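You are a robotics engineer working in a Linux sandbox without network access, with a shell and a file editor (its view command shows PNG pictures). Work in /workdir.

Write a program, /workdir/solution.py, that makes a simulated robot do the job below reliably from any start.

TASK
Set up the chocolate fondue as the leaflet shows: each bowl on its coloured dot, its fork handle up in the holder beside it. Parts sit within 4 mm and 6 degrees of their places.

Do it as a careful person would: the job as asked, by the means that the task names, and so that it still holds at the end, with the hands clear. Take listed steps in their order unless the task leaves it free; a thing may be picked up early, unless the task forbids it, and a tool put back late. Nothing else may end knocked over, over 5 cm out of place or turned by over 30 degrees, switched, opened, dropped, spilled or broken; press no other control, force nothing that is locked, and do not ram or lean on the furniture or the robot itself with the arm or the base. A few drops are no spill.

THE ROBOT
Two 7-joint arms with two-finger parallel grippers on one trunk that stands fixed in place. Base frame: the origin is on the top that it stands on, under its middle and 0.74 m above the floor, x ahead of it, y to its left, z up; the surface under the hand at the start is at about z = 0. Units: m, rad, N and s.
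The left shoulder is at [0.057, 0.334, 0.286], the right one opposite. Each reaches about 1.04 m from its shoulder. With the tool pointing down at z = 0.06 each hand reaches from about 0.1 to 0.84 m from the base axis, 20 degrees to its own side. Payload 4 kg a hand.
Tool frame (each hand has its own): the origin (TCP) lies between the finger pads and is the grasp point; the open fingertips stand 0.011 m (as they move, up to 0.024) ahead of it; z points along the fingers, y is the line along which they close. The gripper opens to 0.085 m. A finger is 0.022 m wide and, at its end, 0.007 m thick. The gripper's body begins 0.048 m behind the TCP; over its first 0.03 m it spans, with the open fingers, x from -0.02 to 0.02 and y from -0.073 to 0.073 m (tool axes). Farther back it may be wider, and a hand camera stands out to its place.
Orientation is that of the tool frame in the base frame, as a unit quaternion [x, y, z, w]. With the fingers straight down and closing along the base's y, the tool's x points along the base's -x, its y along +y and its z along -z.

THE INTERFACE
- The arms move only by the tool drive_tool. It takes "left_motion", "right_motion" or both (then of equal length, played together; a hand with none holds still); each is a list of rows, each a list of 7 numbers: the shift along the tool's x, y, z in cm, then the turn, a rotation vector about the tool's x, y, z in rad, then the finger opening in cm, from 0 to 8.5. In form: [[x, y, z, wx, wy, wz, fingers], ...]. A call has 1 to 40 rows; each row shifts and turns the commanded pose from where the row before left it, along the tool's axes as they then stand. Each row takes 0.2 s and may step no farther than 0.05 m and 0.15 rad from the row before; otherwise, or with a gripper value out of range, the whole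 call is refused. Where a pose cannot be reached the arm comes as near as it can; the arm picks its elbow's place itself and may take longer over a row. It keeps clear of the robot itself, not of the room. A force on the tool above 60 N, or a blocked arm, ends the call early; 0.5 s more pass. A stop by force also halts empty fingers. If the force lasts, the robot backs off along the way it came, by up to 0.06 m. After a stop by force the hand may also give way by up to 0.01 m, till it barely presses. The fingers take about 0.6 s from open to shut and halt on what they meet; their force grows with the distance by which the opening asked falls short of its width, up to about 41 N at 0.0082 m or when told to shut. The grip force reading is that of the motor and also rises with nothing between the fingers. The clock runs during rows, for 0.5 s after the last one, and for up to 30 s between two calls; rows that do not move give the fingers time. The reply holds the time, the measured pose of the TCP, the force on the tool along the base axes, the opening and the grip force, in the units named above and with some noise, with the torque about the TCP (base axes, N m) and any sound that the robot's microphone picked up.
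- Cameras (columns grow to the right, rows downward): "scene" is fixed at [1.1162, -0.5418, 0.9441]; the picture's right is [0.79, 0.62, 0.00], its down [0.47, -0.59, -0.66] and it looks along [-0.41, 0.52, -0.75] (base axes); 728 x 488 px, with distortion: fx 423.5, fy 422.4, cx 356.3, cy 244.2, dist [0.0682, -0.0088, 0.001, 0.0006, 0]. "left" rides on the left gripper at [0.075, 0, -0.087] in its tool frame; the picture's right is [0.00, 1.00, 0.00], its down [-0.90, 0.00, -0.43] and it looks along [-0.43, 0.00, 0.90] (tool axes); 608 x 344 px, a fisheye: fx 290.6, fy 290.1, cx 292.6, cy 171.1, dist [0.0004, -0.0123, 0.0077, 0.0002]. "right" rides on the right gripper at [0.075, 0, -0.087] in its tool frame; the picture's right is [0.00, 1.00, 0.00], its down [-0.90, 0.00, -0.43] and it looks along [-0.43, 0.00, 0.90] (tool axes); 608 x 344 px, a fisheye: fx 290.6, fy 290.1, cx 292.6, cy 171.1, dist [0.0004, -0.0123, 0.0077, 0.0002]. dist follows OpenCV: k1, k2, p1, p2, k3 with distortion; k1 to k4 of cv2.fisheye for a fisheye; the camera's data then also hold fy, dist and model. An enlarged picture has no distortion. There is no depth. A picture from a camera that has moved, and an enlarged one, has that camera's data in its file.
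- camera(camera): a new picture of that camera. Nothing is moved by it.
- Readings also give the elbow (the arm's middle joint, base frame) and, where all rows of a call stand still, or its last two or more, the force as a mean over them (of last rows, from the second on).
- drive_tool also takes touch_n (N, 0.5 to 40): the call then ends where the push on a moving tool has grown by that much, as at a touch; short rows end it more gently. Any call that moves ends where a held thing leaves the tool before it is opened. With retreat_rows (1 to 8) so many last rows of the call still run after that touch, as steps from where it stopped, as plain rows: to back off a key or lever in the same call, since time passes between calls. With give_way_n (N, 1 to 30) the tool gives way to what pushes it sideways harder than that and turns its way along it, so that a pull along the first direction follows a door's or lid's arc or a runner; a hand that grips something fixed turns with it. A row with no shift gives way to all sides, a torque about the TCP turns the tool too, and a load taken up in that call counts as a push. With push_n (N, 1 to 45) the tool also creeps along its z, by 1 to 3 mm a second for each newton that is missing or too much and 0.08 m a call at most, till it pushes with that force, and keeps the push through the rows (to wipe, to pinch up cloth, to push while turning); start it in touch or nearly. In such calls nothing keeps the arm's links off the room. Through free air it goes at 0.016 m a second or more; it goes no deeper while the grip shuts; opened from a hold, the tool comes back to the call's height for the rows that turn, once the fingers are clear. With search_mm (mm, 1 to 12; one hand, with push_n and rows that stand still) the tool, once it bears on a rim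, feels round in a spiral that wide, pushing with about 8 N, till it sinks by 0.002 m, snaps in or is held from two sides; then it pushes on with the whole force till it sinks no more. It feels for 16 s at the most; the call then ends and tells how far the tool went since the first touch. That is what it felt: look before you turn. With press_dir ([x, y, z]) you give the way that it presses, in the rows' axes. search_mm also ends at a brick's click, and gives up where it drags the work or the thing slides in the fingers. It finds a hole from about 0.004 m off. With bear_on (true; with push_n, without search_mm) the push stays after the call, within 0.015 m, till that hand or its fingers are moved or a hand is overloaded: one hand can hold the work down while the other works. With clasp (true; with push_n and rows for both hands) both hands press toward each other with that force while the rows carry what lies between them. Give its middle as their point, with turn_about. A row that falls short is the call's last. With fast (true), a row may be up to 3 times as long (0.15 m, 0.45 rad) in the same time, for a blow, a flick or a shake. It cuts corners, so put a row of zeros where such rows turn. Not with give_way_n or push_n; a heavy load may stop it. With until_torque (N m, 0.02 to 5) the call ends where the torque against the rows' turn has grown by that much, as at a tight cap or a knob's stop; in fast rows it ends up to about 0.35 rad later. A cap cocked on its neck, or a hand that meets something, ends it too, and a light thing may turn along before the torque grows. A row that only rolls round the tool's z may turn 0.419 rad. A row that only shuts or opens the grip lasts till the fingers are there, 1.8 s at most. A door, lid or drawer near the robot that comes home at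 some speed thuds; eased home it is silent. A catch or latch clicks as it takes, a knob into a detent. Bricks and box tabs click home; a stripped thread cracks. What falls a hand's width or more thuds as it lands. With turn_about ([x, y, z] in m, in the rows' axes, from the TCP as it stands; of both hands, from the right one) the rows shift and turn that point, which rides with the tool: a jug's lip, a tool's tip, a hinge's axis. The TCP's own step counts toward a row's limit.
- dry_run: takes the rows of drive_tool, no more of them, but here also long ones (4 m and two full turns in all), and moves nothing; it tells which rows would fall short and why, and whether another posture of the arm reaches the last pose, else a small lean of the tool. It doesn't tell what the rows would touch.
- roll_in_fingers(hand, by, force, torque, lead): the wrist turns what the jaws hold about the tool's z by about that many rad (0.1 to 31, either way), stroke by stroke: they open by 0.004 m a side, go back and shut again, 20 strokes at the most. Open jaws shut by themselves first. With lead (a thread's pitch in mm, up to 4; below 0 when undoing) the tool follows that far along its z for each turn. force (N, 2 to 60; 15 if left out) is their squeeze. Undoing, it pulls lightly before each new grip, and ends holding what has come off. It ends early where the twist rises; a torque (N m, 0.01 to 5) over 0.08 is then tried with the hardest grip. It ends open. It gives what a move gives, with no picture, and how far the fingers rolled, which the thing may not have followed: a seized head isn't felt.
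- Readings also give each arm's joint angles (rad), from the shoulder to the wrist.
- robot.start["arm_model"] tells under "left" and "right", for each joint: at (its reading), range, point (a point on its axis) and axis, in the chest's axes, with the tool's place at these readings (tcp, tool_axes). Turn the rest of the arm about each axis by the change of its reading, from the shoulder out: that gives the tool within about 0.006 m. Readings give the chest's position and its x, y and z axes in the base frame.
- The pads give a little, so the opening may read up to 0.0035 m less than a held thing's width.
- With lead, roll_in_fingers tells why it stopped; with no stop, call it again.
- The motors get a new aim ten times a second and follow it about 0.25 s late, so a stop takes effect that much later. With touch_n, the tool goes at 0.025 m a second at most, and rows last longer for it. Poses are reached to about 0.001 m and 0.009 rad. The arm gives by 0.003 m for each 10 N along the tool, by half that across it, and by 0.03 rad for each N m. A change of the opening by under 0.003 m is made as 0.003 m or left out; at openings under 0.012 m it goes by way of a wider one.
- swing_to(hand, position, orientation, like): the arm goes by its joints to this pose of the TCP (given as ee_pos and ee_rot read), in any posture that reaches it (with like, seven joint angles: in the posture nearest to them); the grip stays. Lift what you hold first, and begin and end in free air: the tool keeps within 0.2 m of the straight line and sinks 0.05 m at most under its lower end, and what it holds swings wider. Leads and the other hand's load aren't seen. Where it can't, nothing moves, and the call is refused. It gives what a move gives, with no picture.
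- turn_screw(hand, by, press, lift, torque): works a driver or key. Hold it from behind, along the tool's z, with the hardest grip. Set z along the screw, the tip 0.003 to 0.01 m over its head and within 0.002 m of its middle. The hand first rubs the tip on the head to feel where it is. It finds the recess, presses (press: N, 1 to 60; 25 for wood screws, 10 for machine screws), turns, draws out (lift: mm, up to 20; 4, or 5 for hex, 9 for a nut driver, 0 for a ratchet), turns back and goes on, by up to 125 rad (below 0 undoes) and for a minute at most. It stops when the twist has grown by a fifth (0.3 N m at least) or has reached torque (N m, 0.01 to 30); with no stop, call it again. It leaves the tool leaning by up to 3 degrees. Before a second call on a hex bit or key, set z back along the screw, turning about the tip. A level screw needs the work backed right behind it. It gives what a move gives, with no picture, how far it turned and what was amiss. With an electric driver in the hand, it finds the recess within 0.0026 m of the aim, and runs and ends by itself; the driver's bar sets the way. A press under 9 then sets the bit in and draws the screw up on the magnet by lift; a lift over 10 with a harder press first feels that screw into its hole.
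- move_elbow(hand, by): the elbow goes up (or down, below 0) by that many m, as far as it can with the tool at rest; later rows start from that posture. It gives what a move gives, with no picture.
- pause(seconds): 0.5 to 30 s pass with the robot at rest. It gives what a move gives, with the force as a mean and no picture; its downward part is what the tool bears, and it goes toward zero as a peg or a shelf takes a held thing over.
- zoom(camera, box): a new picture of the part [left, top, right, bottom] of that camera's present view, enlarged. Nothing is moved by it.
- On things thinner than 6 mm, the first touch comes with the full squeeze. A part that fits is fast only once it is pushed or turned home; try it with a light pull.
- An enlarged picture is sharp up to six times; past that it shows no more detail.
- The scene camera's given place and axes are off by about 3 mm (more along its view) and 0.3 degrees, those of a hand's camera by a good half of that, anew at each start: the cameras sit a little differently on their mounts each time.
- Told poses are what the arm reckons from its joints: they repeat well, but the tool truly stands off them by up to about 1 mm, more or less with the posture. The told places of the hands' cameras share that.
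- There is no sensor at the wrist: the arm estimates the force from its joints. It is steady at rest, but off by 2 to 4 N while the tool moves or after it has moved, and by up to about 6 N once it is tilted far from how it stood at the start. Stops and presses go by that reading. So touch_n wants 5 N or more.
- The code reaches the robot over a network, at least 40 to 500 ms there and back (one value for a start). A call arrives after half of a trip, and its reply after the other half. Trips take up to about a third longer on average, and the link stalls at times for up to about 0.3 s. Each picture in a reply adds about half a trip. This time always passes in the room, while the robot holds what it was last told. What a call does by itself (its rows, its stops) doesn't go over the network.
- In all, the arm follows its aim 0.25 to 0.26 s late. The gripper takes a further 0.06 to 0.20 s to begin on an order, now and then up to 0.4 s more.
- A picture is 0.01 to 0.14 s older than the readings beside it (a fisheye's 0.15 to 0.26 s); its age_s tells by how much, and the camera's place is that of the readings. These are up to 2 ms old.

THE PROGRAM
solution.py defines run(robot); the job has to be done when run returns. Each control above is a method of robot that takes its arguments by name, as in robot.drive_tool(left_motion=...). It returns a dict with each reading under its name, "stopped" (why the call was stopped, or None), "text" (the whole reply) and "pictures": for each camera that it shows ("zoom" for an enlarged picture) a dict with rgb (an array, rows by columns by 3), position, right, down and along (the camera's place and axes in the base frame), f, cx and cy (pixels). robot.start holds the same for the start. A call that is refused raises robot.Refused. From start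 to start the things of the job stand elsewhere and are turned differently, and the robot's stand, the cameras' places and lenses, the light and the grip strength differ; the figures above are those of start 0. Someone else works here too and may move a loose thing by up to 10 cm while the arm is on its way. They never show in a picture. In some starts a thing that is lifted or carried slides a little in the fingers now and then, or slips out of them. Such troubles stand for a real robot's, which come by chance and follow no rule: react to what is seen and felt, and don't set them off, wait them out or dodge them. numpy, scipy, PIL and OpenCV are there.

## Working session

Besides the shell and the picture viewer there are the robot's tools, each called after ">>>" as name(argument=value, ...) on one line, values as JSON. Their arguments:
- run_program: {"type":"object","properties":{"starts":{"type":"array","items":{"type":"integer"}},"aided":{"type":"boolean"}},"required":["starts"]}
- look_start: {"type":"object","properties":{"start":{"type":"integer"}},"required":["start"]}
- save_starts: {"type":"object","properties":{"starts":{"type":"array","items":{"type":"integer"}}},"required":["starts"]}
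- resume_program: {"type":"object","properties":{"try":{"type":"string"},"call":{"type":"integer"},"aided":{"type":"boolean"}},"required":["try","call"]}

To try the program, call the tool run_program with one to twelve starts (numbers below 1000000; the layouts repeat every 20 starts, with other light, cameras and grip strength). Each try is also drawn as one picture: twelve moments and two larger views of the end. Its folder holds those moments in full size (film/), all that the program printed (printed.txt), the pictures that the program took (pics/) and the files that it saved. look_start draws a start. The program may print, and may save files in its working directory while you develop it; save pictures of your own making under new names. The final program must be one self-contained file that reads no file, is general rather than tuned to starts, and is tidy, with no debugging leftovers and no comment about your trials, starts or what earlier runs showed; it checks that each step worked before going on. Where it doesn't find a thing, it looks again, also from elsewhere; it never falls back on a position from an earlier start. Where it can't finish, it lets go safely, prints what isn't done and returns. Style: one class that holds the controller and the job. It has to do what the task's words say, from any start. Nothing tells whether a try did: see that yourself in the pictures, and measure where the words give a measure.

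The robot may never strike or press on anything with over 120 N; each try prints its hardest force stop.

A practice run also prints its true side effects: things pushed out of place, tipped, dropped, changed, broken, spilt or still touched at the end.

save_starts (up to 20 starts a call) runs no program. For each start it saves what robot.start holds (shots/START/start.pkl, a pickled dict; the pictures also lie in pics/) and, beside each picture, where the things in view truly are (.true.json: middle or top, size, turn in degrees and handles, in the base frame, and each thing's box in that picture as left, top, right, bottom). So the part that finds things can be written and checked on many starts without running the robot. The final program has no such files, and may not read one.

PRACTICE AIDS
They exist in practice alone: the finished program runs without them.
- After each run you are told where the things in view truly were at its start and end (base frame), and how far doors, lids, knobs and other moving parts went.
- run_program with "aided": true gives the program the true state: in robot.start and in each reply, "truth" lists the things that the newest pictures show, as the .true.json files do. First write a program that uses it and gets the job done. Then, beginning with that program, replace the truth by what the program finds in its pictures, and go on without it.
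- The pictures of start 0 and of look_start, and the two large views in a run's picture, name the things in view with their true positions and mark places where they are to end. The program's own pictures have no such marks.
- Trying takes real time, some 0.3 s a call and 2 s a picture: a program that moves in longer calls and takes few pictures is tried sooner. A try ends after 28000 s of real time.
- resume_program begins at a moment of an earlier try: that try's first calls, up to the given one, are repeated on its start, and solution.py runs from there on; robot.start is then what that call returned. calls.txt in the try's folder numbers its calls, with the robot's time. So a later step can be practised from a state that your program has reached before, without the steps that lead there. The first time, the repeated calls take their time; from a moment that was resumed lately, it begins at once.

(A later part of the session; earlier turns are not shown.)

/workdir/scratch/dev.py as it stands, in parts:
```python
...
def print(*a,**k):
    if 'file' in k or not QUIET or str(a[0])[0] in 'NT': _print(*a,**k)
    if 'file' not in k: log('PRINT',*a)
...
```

>>> run_program(starts=[510,511,513,515,516,517,518,519,503,508,500,504])

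```text
start 510: the program ran to its end; ended at 1007 s after 469 calls; force stops 0; side effects: none; picture: runs/037_start510/film.png
truly, at the start (base frame, m): fondue board middle [0.471, -0.012, 0.032], turned 89.0 degrees; black leg middle [0.592, -0.306, 0.049], turned 93.0 degrees; black leg middle [0.589, -0.259, 0.049], turned 93.0 degrees; black leg middle [0.587, -0.212, 0.049], turned 93.0 degrees; pink tealight middle [0.434, -0.381, 0.013], turned -170.0 degrees; pot ring middle [0.476, -0.272, 0.01], turned 93.0 degrees; fondue pot middle [0.564, -0.395, 0.036], turned 93.0 degrees; red dip bowl middle [0.567, 0.442, 0.023], turned 107.0 degrees; red fondue fork middle [0.54, 0.286, 0.023], turned 107.0 degrees; green dip bowl middle [0.544, 0.369, 0.023], turned 107.0 degrees; green fondue fork middle [0.557, 0.228, 0.023], turned 107.0 degrees; yellow dip bowl middle [0.478, 0.416, 0.023], turned 107.0 degrees; yellow fondue fork middle [0.532, 0.315, 0.023], turned 107.0 degrees; blue dip bowl middle [0.455, 0.342, 0.023], turned 107.0 degrees; blue fondue fork middle [0.549, 0.257, 0.023], turned 107.0 degrees; pot tray middle [0.515, -0.322, 0.013], turned 93.0 degrees
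truly, at the end (base frame, m): fondue board middle [0.471, -0.012, 0.032], turned 89.0 degrees; black leg middle [0.415, -0.011, 0.062], turned 92.0 degrees; black leg middle [0.498, -0.06, 0.062], turned 94.0 degrees; black leg middle [0.499, 0.036, 0.062], turned 93.0 degrees; pink tealight middle [0.471, -0.012, 0.026], turned -170.0 degrees; pot ring middle [0.463, -0.012, 0.098], turned 90.0 degrees; fondue pot middle [0.471, -0.011, 0.105], turned 78.0 degrees; red dip bowl middle [0.509, -0.124, 0.036], turned 76.0 degrees; red fondue fork middle [0.544, -0.085, 0.104], turned -34.0 degrees; green dip bowl middle [0.429, -0.123, 0.036], turned 105.0 degrees; green fondue fork middle [0.394, -0.078, 0.104], turned -6.0 degrees; yellow dip bowl middle [0.432, 0.1, 0.036], turned 90.0 degrees; yellow fondue fork middle [0.394, 0.058, 0.104], turned -50.0 degrees; blue dip bowl middle [0.512, 0.1, 0.036], turned 76.0 degrees; blue fondue fork middle [0.549, 0.058, 0.104], turned -46.0 degrees; toy boat middle [0.4, -0.55, 0.018], turned 160.0 degrees
green fork: the green fork doesn't stand in its place
blue fork: the blue fork doesn't stand in its place
blue fork: the blue fork doesn't stand in its place
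blue fork: the blue fork doesn't stand in its place
yellow fork: the yellow fork doesn't stand in its place
The fondue is set up.

start 511: the program ran to its end; ended at 1055 s after 496 calls; force stops 0; side effects: none; picture: runs/037_start511/film.png
truly, at the start (base frame, m): fondue board middle [0.566, -0.006, 0.032], turned 89.0 degrees; black leg middle [0.725, -0.315, 0.049], turned 88.0 degrees; black leg middle [0.727, -0.268, 0.049], turned 88.0 degrees; black leg middle [0.729, -0.221, 0.049], turned 88.0 degrees; pink tealight middle [0.582, -0.396, 0.013], turned 88.0 degrees; pot ring middle [0.613, -0.27, 0.01], turned 88.0 degrees; fondue pot middle [0.676, -0.406, 0.036], turned 4.0 degrees; red dip bowl middle [0.723, 0.424, 0.023], turned 86.0 degrees; red fondue fork middle [0.642, 0.287, 0.023], turned 86.0 degrees; green dip bowl middle [0.676, 0.363, 0.023], turned 86.0 degrees; green fondue fork middle [0.638, 0.227, 0.023], turned 86.0 degrees; yellow dip bowl middle [0.63, 0.431, 0.023], turned 86.0 degrees; yellow fondue fork middle [0.645, 0.317, 0.023], turned 86.0 degrees; blue dip bowl middle [0.583, 0.37, 0.023], turned 86.0 degrees; blue fondue fork middle [0.64, 0.257, 0.023], turned 86.0 degrees; fondue set leaflet middle [0.295, -0.011, 0.133], turned 101.0 degrees
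truly, at the end (base frame, m): fondue board middle [0.566, -0.006, 0.032], turned 89.0 degrees; black leg middle [0.593, -0.054, 0.062], turned 87.0 degrees; black leg middle [0.595, 0.042, 0.062], turned 121.0 degrees; black leg middle [0.511, -0.005, 0.062], turned 86.0 degrees; pink tealight middle [0.567, -0.005, 0.026], turned 102.0 degrees; pot ring middle [0.559, -0.005, 0.098], turned 89.0 degrees; fondue pot middle [0.567, -0.006, 0.105], turned -26.0 degrees; red dip bowl middle [0.605, -0.118, 0.036], turned 70.0 degrees; red fondue fork middle [0.642, -0.074, 0.104], turned -12.0 degrees; green dip bowl middle [0.525, -0.117, 0.036], turned 85.0 degrees; green fondue fork middle [0.489, -0.077, 0.104], turned -6.0 degrees; yellow dip bowl middle [0.528, 0.107, 0.036], turned 55.0 degrees; yellow fondue fork middle [0.49, 0.063, 0.104], turned -34.0 degrees; blue dip bowl middle [0.607, 0.106, 0.036], turned 70.0 degrees; blue fondue fork middle [0.641, 0.066, 0.104], turned 37.0 degrees; toy boat middle [0.5, -0.55, 0.018], turned 160.0 degrees
leg 3: the leg 3 slipped out
red fork: the red fork doesn't stand in its place
blue fork: the blue fork doesn't stand in its place
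yellow fork: the yellow fork doesn't stand in its place
yellow fork: the yellow fork doesn't stand in its place
The fondue is set up.

start 513: the program ran to its end; ended at 1335 s after 625 calls; force stops 0; side effects: none; picture: runs/037_start513/film.png
truly, at the start (base frame, m): fondue board middle [0.58, -0.01, 0.032], turned 90.0 degrees; black leg middle [0.72, -0.3, 0.049], turned 90.0 degrees; black leg middle [0.72, -0.253, 0.049], turned 90.0 degrees; black leg middle [0.72, -0.206, 0.049], turned 90.0 degrees; pink tealight middle [0.555, -0.353, 0.013], turned 11.0 degrees; pot ring middle [0.606, -0.259, 0.01], turned 90.0 degrees; fondue pot middle [0.709, -0.393, 0.036], turned -143.0 degrees; red dip bowl middle [0.665, 0.403, 0.023], turned 81.0 degrees; red fondue fork middle [0.573, 0.274, 0.023], turned 81.0 degrees; green dip bowl middle [0.613, 0.347, 0.023], turned 81.0 degrees; green fondue fork middle [0.564, 0.215, 0.023], turned 81.0 degrees; yellow dip bowl middle [0.573, 0.418, 0.023], turned 81.0 degrees; yellow fondue fork middle [0.578, 0.303, 0.023], turned 81.0 degrees; blue dip bowl middle [0.521, 0.361, 0.023], turned 81.0 degrees; blue fondue fork middle [0.568, 0.244, 0.023], turned 81.0 degrees; fondue set leaflet middle [0.304, -0.085, 0.133], turned 91.0 degrees
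truly, at the end (base frame, m): fondue board middle [0.635, -0.009, 0.032], turned 92.0 degrees; black leg middle [0.579, -0.01, 0.062], turned 91.0 degrees; black leg middle [0.664, -0.056, 0.062], turned 92.0 degrees; black leg middle [0.661, 0.04, 0.062], turned 77.0 degrees; pink tealight middle [0.635, -0.009, 0.026], turned 13.0 degrees; pot ring middle [0.638, -0.001, 0.098], turned -28.0 degrees; fondue pot middle [0.634, -0.008, 0.105], turned -110.0 degrees; red dip bowl middle [0.678, -0.119, 0.036], turned 54.0 degrees; red fondue fork middle [0.713, -0.073, 0.104], turned -2.0 degrees; green dip bowl middle [0.598, -0.121, 0.036], turned -171.0 degrees; green fondue fork middle [0.561, -0.078, 0.104], turned -4.0 degrees; yellow dip bowl middle [0.593, 0.102, 0.036], turned 67.0 degrees; yellow fondue fork middle [0.557, 0.057, 0.104], turned -1.0 degrees; blue dip bowl middle [0.672, 0.105, 0.036], turned 82.0 degrees; blue fondue fork middle [0.708, 0.066, 0.104], turned 22.0 degrees; toy boat middle [0.5, -0.55, 0.018], turned 160.0 degrees
getting ready: the board is not where it was
green bowl: the green bowl slipped out
red fork: the red fork doesn't stand in its place
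green fork: the green fork doesn't stand in its place
green fork: the green fork doesn't stand in its place
green fork: the green fork doesn't stand in its place
green fork: the green fork doesn't stand in its place
green fork: the green fork doesn't stand in its place
blue fork: the blue fork doesn't stand in its place
yellow fork: the yellow fork doesn't stand in its place
The fondue is set up.

start 515: the program ran to its end; ended at 2625 s after 1145 calls; force stops 0; side effects: none; picture: runs/037_start515/film.png
truly, at the start (base frame, m): fondue board middle [0.58, -0.01, 0.032], turned 90.0 degrees; black leg middle [0.735, -0.302, 0.049], turned 103.0 degrees; black leg middle [0.725, -0.256, 0.049], turned 103.0 degrees; black leg middle [0.714, -0.211, 0.049], turned 103.0 degrees; pink tealight middle [0.602, -0.412, 0.013], turned -132.0 degrees; pot ring middle [0.616, -0.289, 0.01], turned 103.0 degrees; fondue pot middle [0.723, -0.395, 0.036], turned 103.0 degrees; red dip bowl middle [0.672, 0.43, 0.023], turned 86.0 degrees; red fondue fork middle [0.591, 0.294, 0.023], turned 86.0 degrees; green dip bowl middle [0.624, 0.37, 0.023], turned 86.0 degrees; green fondue fork middle [0.586, 0.234, 0.023], turned 86.0 degrees; yellow dip bowl middle [0.579, 0.438, 0.023], turned 86.0 degrees; yellow fondue fork middle [0.593, 0.324, 0.023], turned 86.0 degrees; blue dip bowl middle [0.531, 0.377, 0.023], turned 86.0 degrees; blue fondue fork middle [0.588, 0.264, 0.023], turned 86.0 degrees; fondue set leaflet middle [0.295, -0.06, 0.133], turned 99.0 degrees
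truly, at the end (base frame, m): fondue board middle [0.543, 0.001, 0.032], turned 105.0 degrees; black leg middle [0.557, 0.055, 0.062], turned 113.0 degrees; black leg middle [0.489, -0.013, 0.062], turned 118.0 degrees; black leg middle [0.582, -0.038, 0.062], turned 117.0 degrees; pink tealight middle [0.542, 0.001, 0.026], turned -117.0 degrees; pot ring middle [0.536, -0.001, 0.098], turned 105.0 degrees; fondue pot middle [0.543, 0.002, 0.105], turned 134.0 degrees; red dip bowl middle [0.611, -0.096, 0.036], turned 81.0 degrees; red fondue fork middle [0.635, -0.05, 0.104], turned 19.0 degrees; green dip bowl middle [0.534, -0.117, 0.036], turned 101.0 degrees; green fondue fork middle [0.487, -0.083, 0.104], turned 10.0 degrees; yellow dip bowl middle [0.475, 0.099, 0.036], turned 70.0 degrees; yellow fondue fork middle [0.453, 0.052, 0.104], turned -35.0 degrees; blue dip bowl middle [0.553, 0.12, 0.036], turned 101.0 degrees; blue fondue fork middle [0.6, 0.087, 0.104], turned 45.0 degrees; toy boat middle [0.5, -0.55, 0.018], turned 160.0 degrees
red fork: the red fork doesn't stand in its place
red fork: the red fork doesn't stand in its place
red fork: the red fork doesn't stand in its place
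red fork: the red fork doesn't stand in its place
green fork: the green fork doesn't stand in its place
blue fork: the blue fork doesn't go into its place
blue fork: the blue fork is nowhere to be seen
blue fork: the blue fork is nowhere to be seen
blue fork: the blue fork is nowhere to be seen
blue fork: the blue fork doesn't stand in its place
blue fork: the blue fork is nowhere to be seen
blue fork: the blue fork is nowhere to be seen
blue fork: the blue fork is nowhere to be seen
blue fork: the left arm was held up on its way (None)
blue fork: the left arm was held up on its way (None)
yellow fork: the yellow fork doesn't stand in its place
green fork: the green fork doesn't stand in its place
red fork: the red fork doesn't stand in its place
red fork: the red fork doesn't stand in its place
blue fork: the blue fork doesn't stand in its place
The fondue is set up.

start 516: the program ran to its end; ended at 1095 s after 480 calls; force stops 0; side effects: none; picture: runs/037_start516/film.png
truly, at the start (base frame, m): fondue board middle [0.48, -0.014, 0.032], turned 91.0 degrees; black leg middle [0.592, -0.31, 0.049], turned 91.0 degrees; black leg middle [0.591, -0.263, 0.049], turned 91.0 degrees; black leg middle [0.59, -0.216, 0.049], turned 91.0 degrees; pink tealight middle [0.454, -0.4, 0.013], turned 91.0 degrees; pot ring middle [0.477, -0.272, 0.01], turned 91.0 degrees; fondue pot middle [0.561, -0.398, 0.036], turned 91.0 degrees; red dip bowl middle [0.633, 0.43, 0.023], turned 84.0 degrees; red fondue fork middle [0.548, 0.296, 0.023], turned 84.0 degrees; green dip bowl middle [0.583, 0.371, 0.023], turned 84.0 degrees; green fondue fork middle [0.541, 0.237, 0.023], turned 84.0 degrees; yellow dip bowl middle [0.54, 0.44, 0.023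], turned 84.0 degrees; yellow fondue fork middle [0.551, 0.326, 0.023], turned 84.0 degrees; blue dip bowl middle [0.491, 0.381, 0.023], turned 84.0 degrees; blue fondue fork middle [0.545, 0.266, 0.023], turned 84.0 degrees; fork tray middle [0.556, 0.346, 0.012], turned 84.0 degrees
truly, at the end (base frame, m): fondue board middle [0.48, -0.014, 0.032], turned 91.0 degrees; black leg middle [0.425, -0.015, 0.062], turned 92.0 degrees; black leg middle [0.508, -0.062, 0.062], turned 92.0 degrees; black leg middle [0.507, 0.035, 0.062], turned 92.0 degrees; pink tealight middle [0.48, -0.014, 0.026], turned 78.0 degrees; pot ring middle [0.473, -0.014, 0.098], turned 91.0 degrees; fondue pot middle [0.479, -0.015, 0.105], turned 122.0 degrees; red dip bowl middle [0.523, -0.126, 0.036], turned 71.0 degrees; red fondue fork middle [0.556, -0.085, 0.104], turned -24.0 degrees; green dip bowl middle [0.442, -0.127, 0.036], turned -98.0 degrees; green fondue fork middle [0.405, -0.088, 0.104], turned -15.0 degrees; yellow dip bowl middle [0.438, 0.097, 0.036], turned 55.0 degrees; yellow fondue fork middle [0.401, 0.052, 0.104], turned -40.0 degrees; blue dip bowl middle [0.518, 0.099, 0.036], turned 70.0 degrees; blue fondue fork middle [0.555, 0.054, 0.104], turned -3.0 degrees; toy boat middle [0.4, -0.55, 0.018], turned 160.0 degrees
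pot: the pot doesn't stand in its place
green bowl: the green bowl slipped out
blue fork: the blue fork doesn't stand in its place
yellow fork: the yellow fork doesn't stand in its place
yellow fork: the yellow fork doesn't stand in its place
The fondue is set up.

start 517: the program ran to its end; ended at 868 s after 425 calls; force stops 0; side effects: none; picture: runs/037_start517/film.png
truly, at the start (base frame, m): fondue board middle [0.508, 0.04, 0.032], turned 89.0 degrees; black leg middle [0.678, -0.259, 0.049], turned 89.0 degrees; black leg middle [0.679, -0.212, 0.049], turned 89.0 degrees; black leg middle [0.68, -0.165, 0.049], turned 89.0 degrees; pink tealight middle [0.54, -0.328, 0.013], turned 4.0 degrees; pot ring middle [0.565, -0.217, 0.01], turned 89.0 degrees; fondue pot middle [0.643, -0.359, 0.036], turned 44.0 degrees; red dip bowl middle [0.642, 0.47, 0.023], turned 88.0 degrees; red fondue fork middle [0.567, 0.329, 0.023], turned 89.0 degrees; green dip bowl middle [0.597, 0.407, 0.023], turned 88.0 degrees; green fondue fork middle [0.565, 0.269, 0.023], turned 89.0 degrees; yellow dip bowl middle [0.549, 0.472, 0.023], turned 88.0 degrees; yellow fondue fork middle [0.568, 0.359, 0.023], turned 89.0 degrees; blue dip bowl middle [0.504, 0.409, 0.023], turned 88.0 degrees; blue fondue fork middle [0.566, 0.299, 0.023], turned 89.0 degrees; fondue set leaflet middle [0.264, -0.022, 0.133], turned 99.0 degrees
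truly, at the end (base frame, m): fondue board middle [0.508, 0.04, 0.032], turned 89.0 degrees; black leg middle [0.453, 0.041, 0.062], turned 88.0 degrees; black leg middle [0.536, -0.008, 0.062], turned 89.0 degrees; black leg middle [0.536, 0.088, 0.062], turned 88.0 degrees; pink tealight middle [0.509, 0.039, 0.026], turned 3.0 degrees; pot ring middle [0.501, 0.041, 0.098], turned 89.0 degrees; fondue pot middle [0.508, 0.04, 0.105], turned 59.0 degrees; red dip bowl middle [0.547, -0.072, 0.036], turned 133.0 degrees; red fondue fork middle [0.582, -0.033, 0.104], turned -25.0 degrees; green dip bowl middle [0.468, -0.071, 0.036], turned 88.0 degrees; green fondue fork middle [0.431, -0.032, 0.104], turned -13.0 degrees; yellow dip bowl middle [0.47, 0.153, 0.036], turned 57.0 degrees; yellow fondue fork middle [0.433, 0.108, 0.104], turned -14.0 degrees; blue dip bowl middle [0.55, 0.152, 0.036], turned 88.0 degrees; blue fondue fork middle [0.585, 0.106, 0.104], turned -2.0 degrees; toy boat middle [0.45, -0.5, 0.018], turned 160.0 degrees
blue fork: the blue fork doesn't stand in its place
blue fork: it found no way there; nothing moved
blue fork: it found no way there; nothing moved
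The fondue is set up.

start 518: the program ran to its end; ended at 1062 s after 502 calls; force stops 0; side effects: none; picture: runs/037_start518/film.png
truly, at the start (base frame, m): fondue board middle [0.58, -0.01, 0.032], turned 90.0 degrees; black leg middle [0.672, -0.322, 0.049], turned 86.0 degrees; black leg middle [0.676, -0.276, 0.049], turned 86.0 degrees; black leg middle [0.679, -0.229, 0.049], turned 86.0 degrees; pink tealight middle [0.52, -0.371, 0.013], turned -178.0 degrees; pot ring middle [0.558, -0.254, 0.01], turned -68.0 degrees; fondue pot middle [0.633, -0.408, 0.036], turned 86.0 degrees; red dip bowl middle [0.675, 0.446, 0.023], turned 101.0 degrees; red fondue fork middle [0.634, 0.293, 0.023], turned 102.0 degrees; green dip bowl middle [0.646, 0.375, 0.023], turned 101.0 degrees; green fondue fork middle [0.646, 0.234, 0.023], turned 102.0 degrees; yellow dip bowl middle [0.584, 0.428, 0.023], turned 101.0 degrees; yellow fondue fork middle [0.628, 0.322, 0.023], turned 102.0 degrees; blue dip bowl middle [0.554, 0.357, 0.023], turned 101.0 degrees; blue fondue fork middle [0.64, 0.264, 0.023], turned 102.0 degrees; fondue set leaflet middle [0.322, 0.083, 0.133], turned 100.0 degrees
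truly, at the end (base frame, m): fondue board middle [0.58, -0.01, 0.032], turned 90.0 degrees; black leg middle [0.524, -0.01, 0.062], turned 100.0 degrees; black leg middle [0.608, -0.058, 0.062], turned 86.0 degrees; black leg middle [0.608, 0.038, 0.062], turned 85.0 degrees; pink tealight middle [0.581, -0.01, 0.026], turned -178.0 degrees; pot ring middle [0.584, -0.003, 0.098], turned -30.0 degrees; fondue pot middle [0.58, -0.011, 0.105], turned 115.0 degrees; red dip bowl middle [0.62, -0.121, 0.036], turned 41.0 degrees; red fondue fork middle [0.657, -0.077, 0.104], turned -16.0 degrees; green dip bowl middle [0.54, -0.122, 0.036], turned -49.0 degrees; green fondue fork middle [0.504, -0.078, 0.104], turned -5.0 degrees; yellow dip bowl middle [0.54, 0.103, 0.036], turned 71.0 degrees; yellow fondue fork middle [0.504, 0.057, 0.104], turned -5.0 degrees; blue dip bowl middle [0.619, 0.102, 0.036], turned 86.0 degrees; blue fondue fork middle [0.655, 0.062, 0.104], turned 40.0 degrees; toy boat middle [0.5, -0.55, 0.018], turned 160.0 degrees
red fork: the red fork doesn't stand in its place
red fork: the red fork doesn't stand in its place
green fork: the green fork doesn't stand in its place
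green fork: the green fork doesn't stand in its place
blue fork: the blue fork doesn't stand in its place
The fondue is set up.

start 519: the program ran to its end; ended at 1004 s after 428 calls; force stops 0; side effects: none; picture: runs/037_start519/film.png
truly, at the start (base frame, m): fondue board middle [0.579, -0.009, 0.032], turned -98.0 degrees; black leg middle [0.717, -0.317, 0.049], turned 99.0 degrees; black leg middle [0.71, -0.27, 0.049], turned 99.0 degrees; black leg middle [0.702, -0.224, 0.049], turned 99.0 degrees; pink tealight middle [0.595, -0.394, 0.013], turned 140.0 degrees; pot ring middle [0.599, -0.295, 0.01], turned 99.0 degrees; fondue pot middle [0.699, -0.409, 0.036], turned 99.0 degrees; red dip bowl middle [0.683, 0.424, 0.023], turned 80.0 degrees; red fondue fork middle [0.59, 0.296, 0.023], turned 81.0 degrees; green dip bowl middle [0.63, 0.369, 0.023], turned 80.0 degrees; green fondue fork middle [0.58, 0.237, 0.023], turned 81.0 degrees; yellow dip bowl middle [0.592, 0.44, 0.023], turned 80.0 degrees; yellow fondue fork middle [0.595, 0.326, 0.023], turned 81.0 degrees; blue dip bowl middle [0.538, 0.384, 0.023], turned 80.0 degrees; blue fondue fork middle [0.585, 0.267, 0.023], turned 81.0 degrees; fondue set leaflet middle [0.341, -0.085, 0.133], turned 88.0 degrees
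truly, at the end (base frame, m): fondue board middle [0.579, -0.009, 0.032], turned -99.0 degrees; black leg middle [0.634, -0.017, 0.062], turned 105.0 degrees; black leg middle [0.559, 0.043, 0.062], turned 105.0 degrees; black leg middle [0.545, -0.053, 0.062], turned 92.0 degrees; pink tealight middle [0.58, -0.009, 0.026], turned 148.0 degrees; pot ring middle [0.577, -0.002, 0.098], turned 22.0 degrees; fondue pot middle [0.581, -0.008, 0.105], turned 107.0 degrees; red dip bowl middle [0.556, 0.108, 0.036], turned 27.0 degrees; red fondue fork middle [0.514, 0.069, 0.104], turned -21.0 degrees; green dip bowl middle [0.635, 0.096, 0.036], turned 101.0 degrees; green fondue fork middle [0.664, 0.046, 0.104], turned -6.0 degrees; yellow dip bowl middle [0.603, -0.126, 0.036], turned 27.0 degrees; yellow fondue fork middle [0.644, -0.092, 0.104], turned -14.0 degrees; blue dip bowl middle [0.523, -0.114, 0.036], turned 102.0 degrees; blue fondue fork middle [0.493, -0.07, 0.104], turned -9.0 degrees; toy boat middle [0.5, -0.55, 0.018], turned 160.0 degrees
The fondue is set up.

start 503: the program ran to its end; ended at 970 s after 445 calls; force stops 0; side effects: none; picture: runs/037_start503/film.png
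truly, at the start (base frame, m): fondue board middle [0.403, 0.078, 0.032], turned 45.0 degrees; black leg middle [0.29, -0.219, 0.049], turned 46.0 degrees; black leg middle [0.322, -0.185, 0.049], turned 46.0 degrees; black leg middle [0.354, -0.15, 0.049], turned 46.0 degrees; pink tealight middle [0.138, -0.204, 0.013], turned 83.0 degrees; pot ring middle [0.235, -0.111, 0.01], turned 46.0 degrees; fondue pot middle [0.214, -0.283, 0.036], turned -152.0 degrees; red dip bowl middle [0.785, 0.275, 0.023], turned 38.0 degrees; red fondue fork middle [0.629, 0.242, 0.023], turned 39.0 degrees; green dip bowl middle [0.708, 0.269, 0.023], turned 38.0 degrees; green fondue fork middle [0.582, 0.205, 0.023], turned 39.0 degrees; yellow dip bowl middle [0.727, 0.348, 0.023], turned 38.0 degrees; yellow fondue fork middle [0.653, 0.261, 0.023], turned 39.0 degrees; blue dip bowl middle [0.65, 0.342, 0.023], turned 38.0 degrees; blue fondue fork middle [0.606, 0.224, 0.023], turned 39.0 degrees; pot tray middle [0.225, -0.174, 0.013], turned 47.0 degrees
truly, at the end (base frame, m): fondue board middle [0.403, 0.078, 0.032], turned 45.0 degrees; black leg middle [0.389, 0.024, 0.062], turned 46.0 degrees; black leg middle [0.364, 0.117, 0.062], turned 46.0 degrees; black leg middle [0.457, 0.092, 0.062], turned 46.0 degrees; pink tealight middle [0.403, 0.078, 0.026], turned 97.0 degrees; pot ring middle [0.397, 0.083, 0.098], turned 45.0 degrees; fondue pot middle [0.404, 0.076, 0.105], turned -166.0 degrees; red dip bowl middle [0.353, -0.029, 0.036], turned 68.0 degrees; red fondue fork middle [0.405, -0.027, 0.104], turned -49.0 degrees; green dip bowl middle [0.296, 0.026, 0.036], turned 59.0 degrees; green fondue fork middle [0.298, 0.08, 0.104], turned -46.0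 degrees; yellow dip bowl middle [0.454, 0.185, 0.036], turned 38.0 degrees; yellow fondue fork middle [0.398, 0.18, 0.104], turned -45.0 degrees; blue dip bowl middle [0.511, 0.129, 0.036], turned 38.0 degrees; blue fondue fork middle [0.505, 0.071, 0.104], turned -32.0 degrees; fondue set leaflet middle [0.22, 0.246, 0.133], turned 48.0 degrees
red fork: the red fork doesn't stand in its place
red fork: the red fork doesn't stand in its place
The fondue is set up.

start 508: the program ran to its end; ended at 996 s after 468 calls; force stops 0; side effects: none; picture: runs/037_start508/film.png
truly, at the start (base frame, m): fondue board middle [0.398, 0.09, 0.032], turned 46.0 degrees; black leg middle [0.308, -0.242, 0.049], turned 46.0 degrees; black leg middle [0.341, -0.208, 0.049], turned 46.0 degrees; black leg middle [0.374, -0.174, 0.049], turned 46.0 degrees; pink tealight middle [0.158, -0.191, 0.013], turned -154.0 degrees; pot ring middle [0.255, -0.133, 0.01], turned 46.0 degrees; fondue pot middle [0.223, -0.281, 0.036], turned 46.0 degrees; red dip bowl middle [0.803, 0.254, 0.023], turned 41.0 degrees; red fondue fork middle [0.649, 0.213, 0.023], turned 42.0 degrees; green dip bowl middle [0.726, 0.244, 0.023], turned 41.0 degrees; green fondue fork middle [0.604, 0.174, 0.023], turned 42.0 degrees; yellow dip bowl middle [0.741, 0.324, 0.023], turned 41.0 degrees; yellow fondue fork middle [0.672, 0.233, 0.023], turned 42.0 degrees; blue dip bowl middle [0.665, 0.314, 0.023], turned 41.0 degrees; blue fondue fork middle [0.626, 0.194, 0.023], turned 42.0 degrees; fondue set leaflet middle [0.253, 0.278, 0.133], turned 41.0 degrees
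truly, at the end (base frame, m): fondue board middle [0.398, 0.09, 0.032], turned 46.0 degrees; black leg middle [0.384, 0.036, 0.062], turned 46.0 degrees; black leg middle [0.358, 0.129, 0.062], turned 48.0 degrees; black leg middle [0.451, 0.105, 0.062], turned 46.0 degrees; pink tealight middle [0.398, 0.09, 0.026], turned -153.0 degrees; pot ring middle [0.393, 0.095, 0.098], turned 46.0 degrees; fondue pot middle [0.398, 0.09, 0.105], turned 32.0 degrees; red dip bowl middle [0.347, -0.018, 0.036], turned 60.0 degrees; red fondue fork middle [0.401, -0.015, 0.104], turned -50.0 degrees; green dip bowl middle [0.291, 0.039, 0.036], turned -106.0 degrees; green fondue fork middle [0.293, 0.092, 0.104], turned -49.0 degrees; yellow dip bowl middle [0.447, 0.198, 0.036], turned 42.0 degrees; yellow fondue fork middle [0.39, 0.191, 0.104], turned -49.0 degrees; blue dip bowl middle [0.505, 0.142, 0.036], turned 28.0 degrees; blue fondue fork middle [0.499, 0.085, 0.104], turned -44.0 degrees; fondue set leaflet middle [0.253, 0.278, 0.133], turned 41.0 degrees
red fork: the red fork doesn't stand in its place
blue fork: the blue fork doesn't stand in its place
blue fork: the blue fork doesn't stand in its place
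The fondue is set up.

start 500: the program ran to its end; ended at 990 s after 476 calls; force stops 0; side effects: none; picture: runs/037_start500/film.png
truly, at the start (base frame, m): fondue board middle [0.55, -0.007, 0.032], turned 94.0 degrees; black leg middle [0.75, -0.308, 0.049], turned 92.0 degrees; black leg middle [0.749, -0.261, 0.049], turned 92.0 degrees; black leg middle [0.747, -0.214, 0.049], turned 92.0 degrees; pink tealight middle [0.613, -0.4, 0.013], turned 92.0 degrees; pot ring middle [0.635, -0.272, 0.01], turned 92.0 degrees; fondue pot middle [0.72, -0.397, 0.036], turned 92.0 degrees; red dip bowl middle [0.742, 0.414, 0.023], turned 81.0 degrees; red fondue fork middle [0.65, 0.284, 0.023], turned 82.0 degrees; green dip bowl middle [0.689, 0.357, 0.023], turned 81.0 degrees; green fondue fork middle [0.641, 0.225, 0.023], turned 82.0 degrees; yellow dip bowl middle [0.65, 0.428, 0.023], turned 81.0 degrees; yellow fondue fork middle [0.655, 0.314, 0.023], turned 82.0 degrees; blue dip bowl middle [0.597, 0.372, 0.023], turned 81.0 degrees; blue fondue fork middle [0.646, 0.255, 0.023], turned 82.0 degrees; fondue set leaflet middle [0.297, -0.069, 0.133], turned 93.0 degrees
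truly, at the end (base frame, m): fondue board middle [0.55, -0.007, 0.032], turned 94.0 degrees; black leg middle [0.495, -0.012, 0.062], turned 97.0 degrees; black leg middle [0.574, 0.043, 0.062], turned 97.0 degrees; black leg middle [0.582, -0.053, 0.062], turned 97.0 degrees; pink tealight middle [0.551, -0.008, 0.026], turned 82.0 degrees; pot ring middle [0.543, -0.008, 0.098], turned 95.0 degrees; fondue pot middle [0.551, -0.008, 0.105], turned 83.0 degrees; red dip bowl middle [0.599, -0.116, 0.036], turned 56.0 degrees; red fondue fork middle [0.63, -0.074, 0.104], turned -21.0 degrees; green dip bowl middle [0.519, -0.122, 0.036], turned 86.0 degrees; green fondue fork middle [0.48, -0.08, 0.104], turned -1.0 degrees; yellow dip bowl middle [0.502, 0.102, 0.036], turned 71.0 degrees; yellow fondue fork middle [0.467, 0.054, 0.104], turned -36.0 degrees; blue dip bowl middle [0.581, 0.107, 0.036], turned 85.0 degrees; blue fondue fork middle [0.62, 0.071, 0.104], turned 0.0 degrees; toy boat middle [0.5, -0.55, 0.018], turned 160.0 degrees
green fork: the green fork doesn't stand in its place
green fork: the green fork doesn't stand in its place
blue fork: the blue fork doesn't stand in its place
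The fondue is set up.

start 504: the program ran to its end; ended at 1251 s after 573 calls; force stops 0; side effects: none; picture: runs/037_start504/film.png
truly, at the start (base frame, m): fondue board middle [0.5, 0.045, 0.032], turned 85.0 degrees; black leg middle [0.692, -0.268, 0.049], turned 94.0 degrees; black leg middle [0.689, -0.221, 0.049], turned 94.0 degrees; black leg middle [0.686, -0.174, 0.049], turned 94.0 degrees; pink tealight middle [0.558, -0.363, 0.013], turned 94.0 degrees; pot ring middle [0.549, -0.222, 0.01], turned 27.0 degrees; fondue pot middle [0.665, -0.358, 0.036], turned 94.0 degrees; red dip bowl middle [0.672, 0.47, 0.023], turned 96.0 degrees; red fondue fork middle [0.616, 0.322, 0.023], turned 96.0 degrees; green dip bowl middle [0.635, 0.402, 0.023], turned 96.0 degrees; green fondue fork middle [0.622, 0.262, 0.023], turned 96.0 degrees; yellow dip bowl middle [0.579, 0.461, 0.023], turned 96.0 degrees; yellow fondue fork middle [0.613, 0.352, 0.023], turned 96.0 degrees; blue dip bowl middle [0.543, 0.393, 0.023], turned 96.0 degrees; blue fondue fork middle [0.619, 0.292, 0.023], turned 96.0 degrees; fondue set leaflet middle [0.254, -0.052, 0.133], turned 87.0 degrees
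truly, at the end (base frame, m): fondue board middle [0.5, 0.045, 0.032], turned 85.0 degrees; black leg middle [0.445, 0.049, 0.062], turned 97.0 degrees; black leg middle [0.524, -0.005, 0.062], turned 89.0 degrees; black leg middle [0.532, 0.091, 0.062], turned 89.0 degrees; pink tealight middle [0.5, 0.044, 0.026], turned 89.0 degrees; pot ring middle [0.505, 0.051, 0.098], turned -35.0 degrees; fondue pot middle [0.5, 0.046, 0.105], turned 104.0 degrees; red dip bowl middle [0.531, -0.07, 0.036], turned 166.0 degrees; red fondue fork middle [0.571, -0.029, 0.104], turned -24.0 degrees; green dip bowl middle [0.452, -0.063, 0.036], turned 91.0 degrees; green fondue fork middle [0.419, -0.022, 0.104], turned -10.0 degrees; yellow dip bowl middle [0.469, 0.159, 0.036], turned 84.0 degrees; yellow fondue fork middle [0.431, 0.123, 0.104], turned -16.0 degrees; blue dip bowl middle [0.549, 0.154, 0.036], turned 76.0 degrees; blue fondue fork middle [0.581, 0.105, 0.104], turned -1.0 degrees; toy boat middle [0.45, -0.5, 0.018], turned 160.0 degrees
yellow bowl: the yellow bowl slipped out
red fork: the red fork doesn't stand in its place
blue fork: the blue fork doesn't stand in its place
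blue fork: the blue fork doesn't stand in its place
yellow fork: the yellow fork doesn't stand in its place
The fondue is set up.
```

```bash
cd /workdir && cat scratch/score.py; python3 scratch/score.py <<'E'
510 471 -12 89 509 -124 544 -85 429 -123 394 -78 432 100 394 58 512 100 549 58
511 566 -6 89 605 -118 642 -74 525 -117 489 -77 528 107 490 63 607 106 641 66
513 635 -9 92 678 -119 713 -73 598 -121 561 -78 593 102 557 57 672 105 708 66
515 543 1 105 611 -96 635 -50 534 -117 487 -83 475 99 453 52 553 120 600 87
516 480 -14 91 523 -126 556 -85 442 -127 405 -88 438 97 401 52 518 99 555 54
517 508 40 89 547 -72 582 -33 468 -71 431 -32 470 153 433 108 550 152 585 106
518 580 -10 90 620 -121 657 -77 540 -122 504 -78 540 103 504 57 619 102 655 62
519 579 -9 -98.5 556 108 514 69 635 96 664 46 603 -126 644 -92 523 -114 493 -70
503 403 78 45 353 -29 405 -27 296 26 298 80 454 185 398 180 511 129 505 71
508 398 90 46 347 -18 401 -15 291 39 293 92 447 198 390 191 505 142 499 85
500 550 -7 94 599 -116 630 -74 519 -122 480 -80 502 102 467 54 581 107 620 71
504 500 45 85 531 -70 571 -29 452 -63 419 -22 469 159 431 123 549 154 581 105
E
ls runs/037_start515 runs/037_start515/film; head -c 600 runs/037_start515/calls.txt; ls runs/037_start515/pics | wc -l
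```

```text
"""lines: start  bx by yaw  then red,green,yellow,blue: bowl x y fork x y (mm)"""
import sys,numpy as np
D=np.array([(40,-112),(76,-70),(-40,-112),(-76,-70),(-40,112),(-76,70),(40,112),(76,70)])@[1,1j]
for l in sys.stdin:
    a=list(map(float,l.split()))
    if not a: continue
    p=np.reshape(a[4:],(-1,2))@[1,1j]-complex(*a[1:3]); y=np.radians(a[3]-90)
    fit=np.angle((p[::2]*D[::2].conj()).sum()*np.exp(-1j*y)); 
    e=abs(p-D*np.exp(1j*y)); e2=abs(p-D*np.exp(1j*(y+np.clip(fit,-.0087,.0087))))
    print(int(a[0]),'bowls',e2[::2].round(1),'forks',e[1::2].round(1),'with yaw from bowls',e2[1::2].round(1))
510 bowls [0.8 0.8 0.6 0.7] forks [2.4 2.7 2.6 1.6] with yaw from bowls [2.9 3.  2.1 1.5]
511 bowls [0.5 0.6 0.9 0.5] forks [3.5 2.3 2.6 4. ] with yaw from bowls [3.  1.9 2.  3.4]
513 bowls [0.9 1.  0.9 1. ] forks [3.3 3.6 1.4 2.4] with yaw from bowls [4.  3.  2.  3.2]
515 bowls [0.7 0.7 0.4 0.8] forks [3.1 3.4 3.4 2.1] with yaw from bowls [3.3 3.6 3.7 2.4]
516 bowls [1.1 0.3 0.3 0.3] forks [2.6 2.7 3.2 3.3] with yaw from bowls [2.9 2.5 3.  3.5]
517 bowls [0.5 1.4 0.9 0.9] forks [1.9 3.3 3.3 2.7] with yaw from bowls [2.5 2.9 2.9 3.1]
518 bowls [0.9 0.2 1.1 0.8] forks [3.2 2.  3.  2.2] with yaw from bowls [3.  2.2 2.9 2. ]
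519 bowls [0.5 0.1 0.8 0.1] forks [2.5 3.  2.5 3. ] with yaw from bowls [2.3 3.2 2.7 2.9]
503 bowls [0.9 0.8 0.7 0.7] forks [2.9 2.9 1.5 3. ] with yaw from bowls [3.1 2.6 1.3 3.3]
508 bowls [1.  0.9 1.  0.2] forks [3.6 1.8 2.9 3.4] with yaw from bowls [2.8 2.2 3.6 2.8]
500 bowls [0.6 0.4 0.7 0.8] forks [2.6 2.3 4.2 3. ] with yaw from bowls [3.3 2.7 3.5 2.4]
504 bowls [0.2 0.8 0.8 0.6] forks [2.7 4.  1.8 3.2] with yaw from bowls [1.9 3.2 2.6 3.8]
runs/037_start515:
calls.txt
film
film.png
pics
printed.txt
solution.py

runs/037_start515/film:
00_0s.png
01_58s.png
02_127s.png
03_243s.png
04_385s.png
05_611s.png
06_895s.png
07_1117s.png
08_1376s.png
09_1790s.png
10_2209s.png
11_2625s.png
1 3.8 s drive_tool
2 6.7 s drive_tool
3 6.8 s camera
4 10.2 s drive_tool
5 10.3 s camera
6 13.3 s drive_tool
7 13.5 s camera
8 15.8 s drive_tool
9 15.9 s camera
10 20.0 s drive_tool
11 25.2 s drive_tool
12 25.4 s zoom
13 29.7 s drive_tool
14 29.8 s zoom
15 34.4 s drive_tool
16 34.5 s zoom
17 37.9 s drive_tool
18 38.0 s camera
19 40.7 s drive_tool
20 40.9 s camera
21 50.2 s drive_tool
22 53.8 s drive_tool
23 54.0 s zoom
24 58.3 s drive_tool
25 58.5 s zoom
26 62.8 s drive_tool
27 63.0 s zoom
28 66.2 s drive_tool
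29 66.3 s camera
30 69.5 s drive_tool
31 69.6 s camera
32 79.8 s drive_tool
33 79.9 674
```

View /workdir/runs/037_start515/film.png

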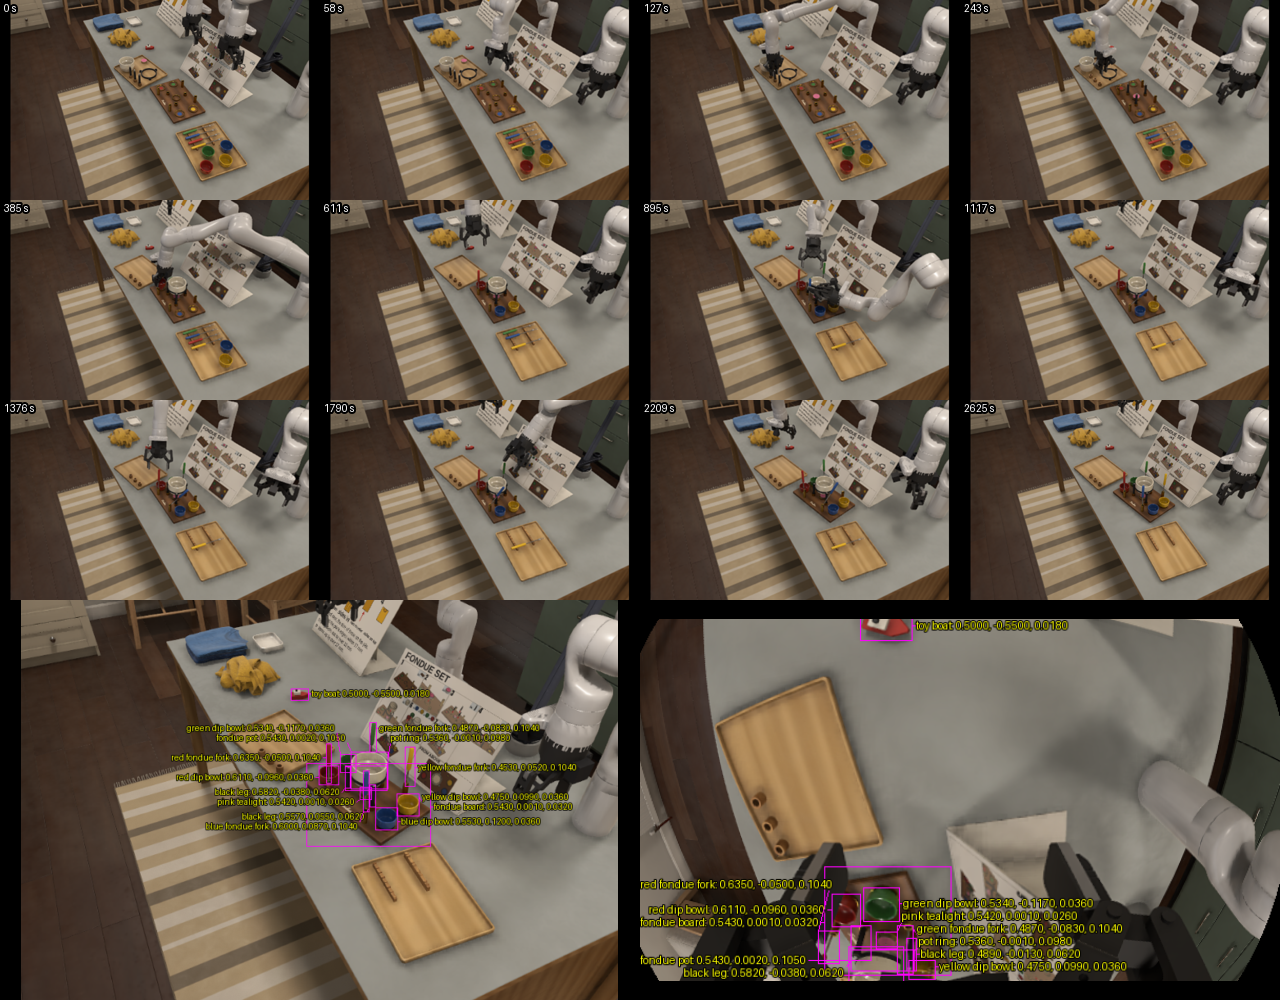

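```bash
cd /workdir/runs/037_start515 && python3 - <<'E'
import cv2,numpy as np,glob
fs=['06_895s','07_1117s','09_1790s','10_2209s']
ims=[cv2.imread(f'film/{f}.png') for f in fs]; print(ims[0].shape)
h,w=ims[0].shape[:2]
cv2.imwrite('/workdir/scratch/a.png',np.hstack([cv2.resize(i[int(.3*h):int(.68*h),int(.42*w):int(.72*w)],None,fx=1.7,fy=1.7,interpolation=cv2.INTER_CUBIC) for i in ims]))
E
awk '$2>780 && $2<1120' calls.txt | awk '{printf "%s:%d%s ", $1,$2,substr($4,1,1)}'; echo; awk '$2>1980 && $2<2330' calls.txt | awk '{printf "%s:%d%s ", $1,$2,substr($4,1,1)}'; ls pics | sed -n '1,6p;250,256p'; cat pics/$(ls pics | sed -n 251p) | head -c 900
```

```text
(400, 640, 3)
372:781d 373:783d 374:785d 375:787d 376:789d 377:790z 378:793d 379:793z 380:803d 381:805d 382:805z 383:808d 384:810s 385:813s 386:815s 387:818s 388:820s 389:821d 390:823d 391:823z 392:825d 393:828d 394:831d 395:834d 396:836d 397:838d 398:840d 399:841d 400:841z 401:845d 402:845z 403:850d 404:854d 405:855d 406:856z 407:857d 408:859d 409:861d 410:862d 411:863d 412:865d 413:868d 414:870s 415:872s 416:874s 417:877s 418:879s 419:880d 420:883d 421:883z 422:887d 423:887z 424:890d 425:891d 426:893d 427:895d 428:896d 429:900d 430:900z 431:908d 432:908z 433:911d 434:912d 435:913d 436:915d 437:917d 438:923d 439:924z 440:931d 441:931z 442:933d 443:935d 444:936d 445:938d 446:939d 447:941d 448:941z 449:948d 450:948z 451:950d 452:952d 453:953d 454:955d 455:957d 456:958d 457:958z 458:965d 459:965z 460:967d 461:969d 462:970d 463:972d 464:974d 465:975d 466:975z 467:982d 468:982z 469:984d 470:986d 471:987d 472:989d 473:991d 474:992d 475:992z 476:999d 477:999z 478:1002d 479:1003d 480:1005d 481:1007d 482:1008d 483:1009d 484:1010z 485:1016d 486:1017z 487:1019d 488:1020d 489:1022d 490:1024d 491:1025d 492:1026d 493:1027z 494:1033d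 495:1034z 496:1036d 497:1037d 498:1039d 499:1041d 500:1042d 501:1047d 502:1051m 503:1054d 504:1055d 505:1057d 506:1059d 507:1061s 508:1064s 509:1066s 510:1069s 511:1071s 512:1073d 513:1074d 514:1074c 515:1077d 516:1077c 517:1090d 518:1093d 519:1093c 520:1095d 521:1095c 522:1104d 523:1104c 524:1107d 525:1107c 526:1117d 527:1117m 
876:1980d 877:1981c 878:1988d 879:1988c 880:1992d 881:1992c 882:2000d 883:2001m 884:2004d 885:2004c 886:2008d 887:2008c 888:2012d 889:2012c 890:2015d 891:2015c 892:2021d 893:2023m 894:2026d 895:2026c 896:2031d 897:2031c 898:2036d 899:2036c 900:2040d 901:2040c 902:2044d 903:2045m 904:2048d 905:2048c 906:2053d 907:2054c 908:2058d 909:2058c 910:2062d 911:2062c 912:2067d 913:2070d 914:2070c 915:2074d 916:2074c 917:2084d 918:2086m 919:2090d 920:2090c 921:2097d 922:2097c 923:2105d 924:2105c 925:2114d 926:2115d 927:2115c 928:2123d 929:2126d 930:2126c 931:2130d 932:2130c 933:2138d 934:2138c 935:2141d 936:2141c 937:2150d 938:2153d 939:2153c 940:2156d 941:2157c 942:2161d 943:2161c 944:2164d 945:2164c 946:2170d 947:2172d 948:2173c 949:2178d 950:2178c 951:2182d 952:2182c 953:2186d 954:2186c 955:2191d 956:2192m 957:2195d 958:2195c 959:2200d 960:2200c 961:2205d 962:2205c 963:2209d 964:2209c 965:2214d 966:2217d 967:2219d 968:2219c 969:2223d 970:2232d 971:2232z 972:2234d 973:2235d 974:2237d 975:2239d 976:2240d 977:2242d 978:2250d 979:2254d 980:2254z 981:2258d 982:2258z 983:2261d 984:2261c 985:2265d 986:2265c 987:2269d 988:2269c 989:2272d 990:2272c 991:2276d 992:2279d 993:2279z 994:2282d 995:2283z 996:2286d 997:2287d 998:2289d 999:2290d 1000:2292d 1001:2295d 1002:2295z 1003:2298d 1004:2299z 1005:2301d 1006:2303d 1007:2304d 1008:2308d 1009:2310d 1010:2312d 1011:2313d 1012:2315d 1013:2319d 1014:2320d 1015:2323d 1016:2324d 1017:2327d 1018:2327z 000_left.json
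000_left.png
000_right.json
000_right.png
000_scene.json
000_scene.png
326_zoom.png
335_zoom.json
335_zoom.png
338_zoom.json
338_zoom.png
340_zoom.json
340_zoom.png
{"position": [0.4892, -0.0169, 0.3422], "right": [-0.3408, -0.9402, 0.0042], "down": [-0.799, 0.2873, -0.5282], "along": [0.4954, -0.1833, -0.8491], "f": 594.0, "cx": 304.1, "cy": 438.3, "age_s": 0.214}
```

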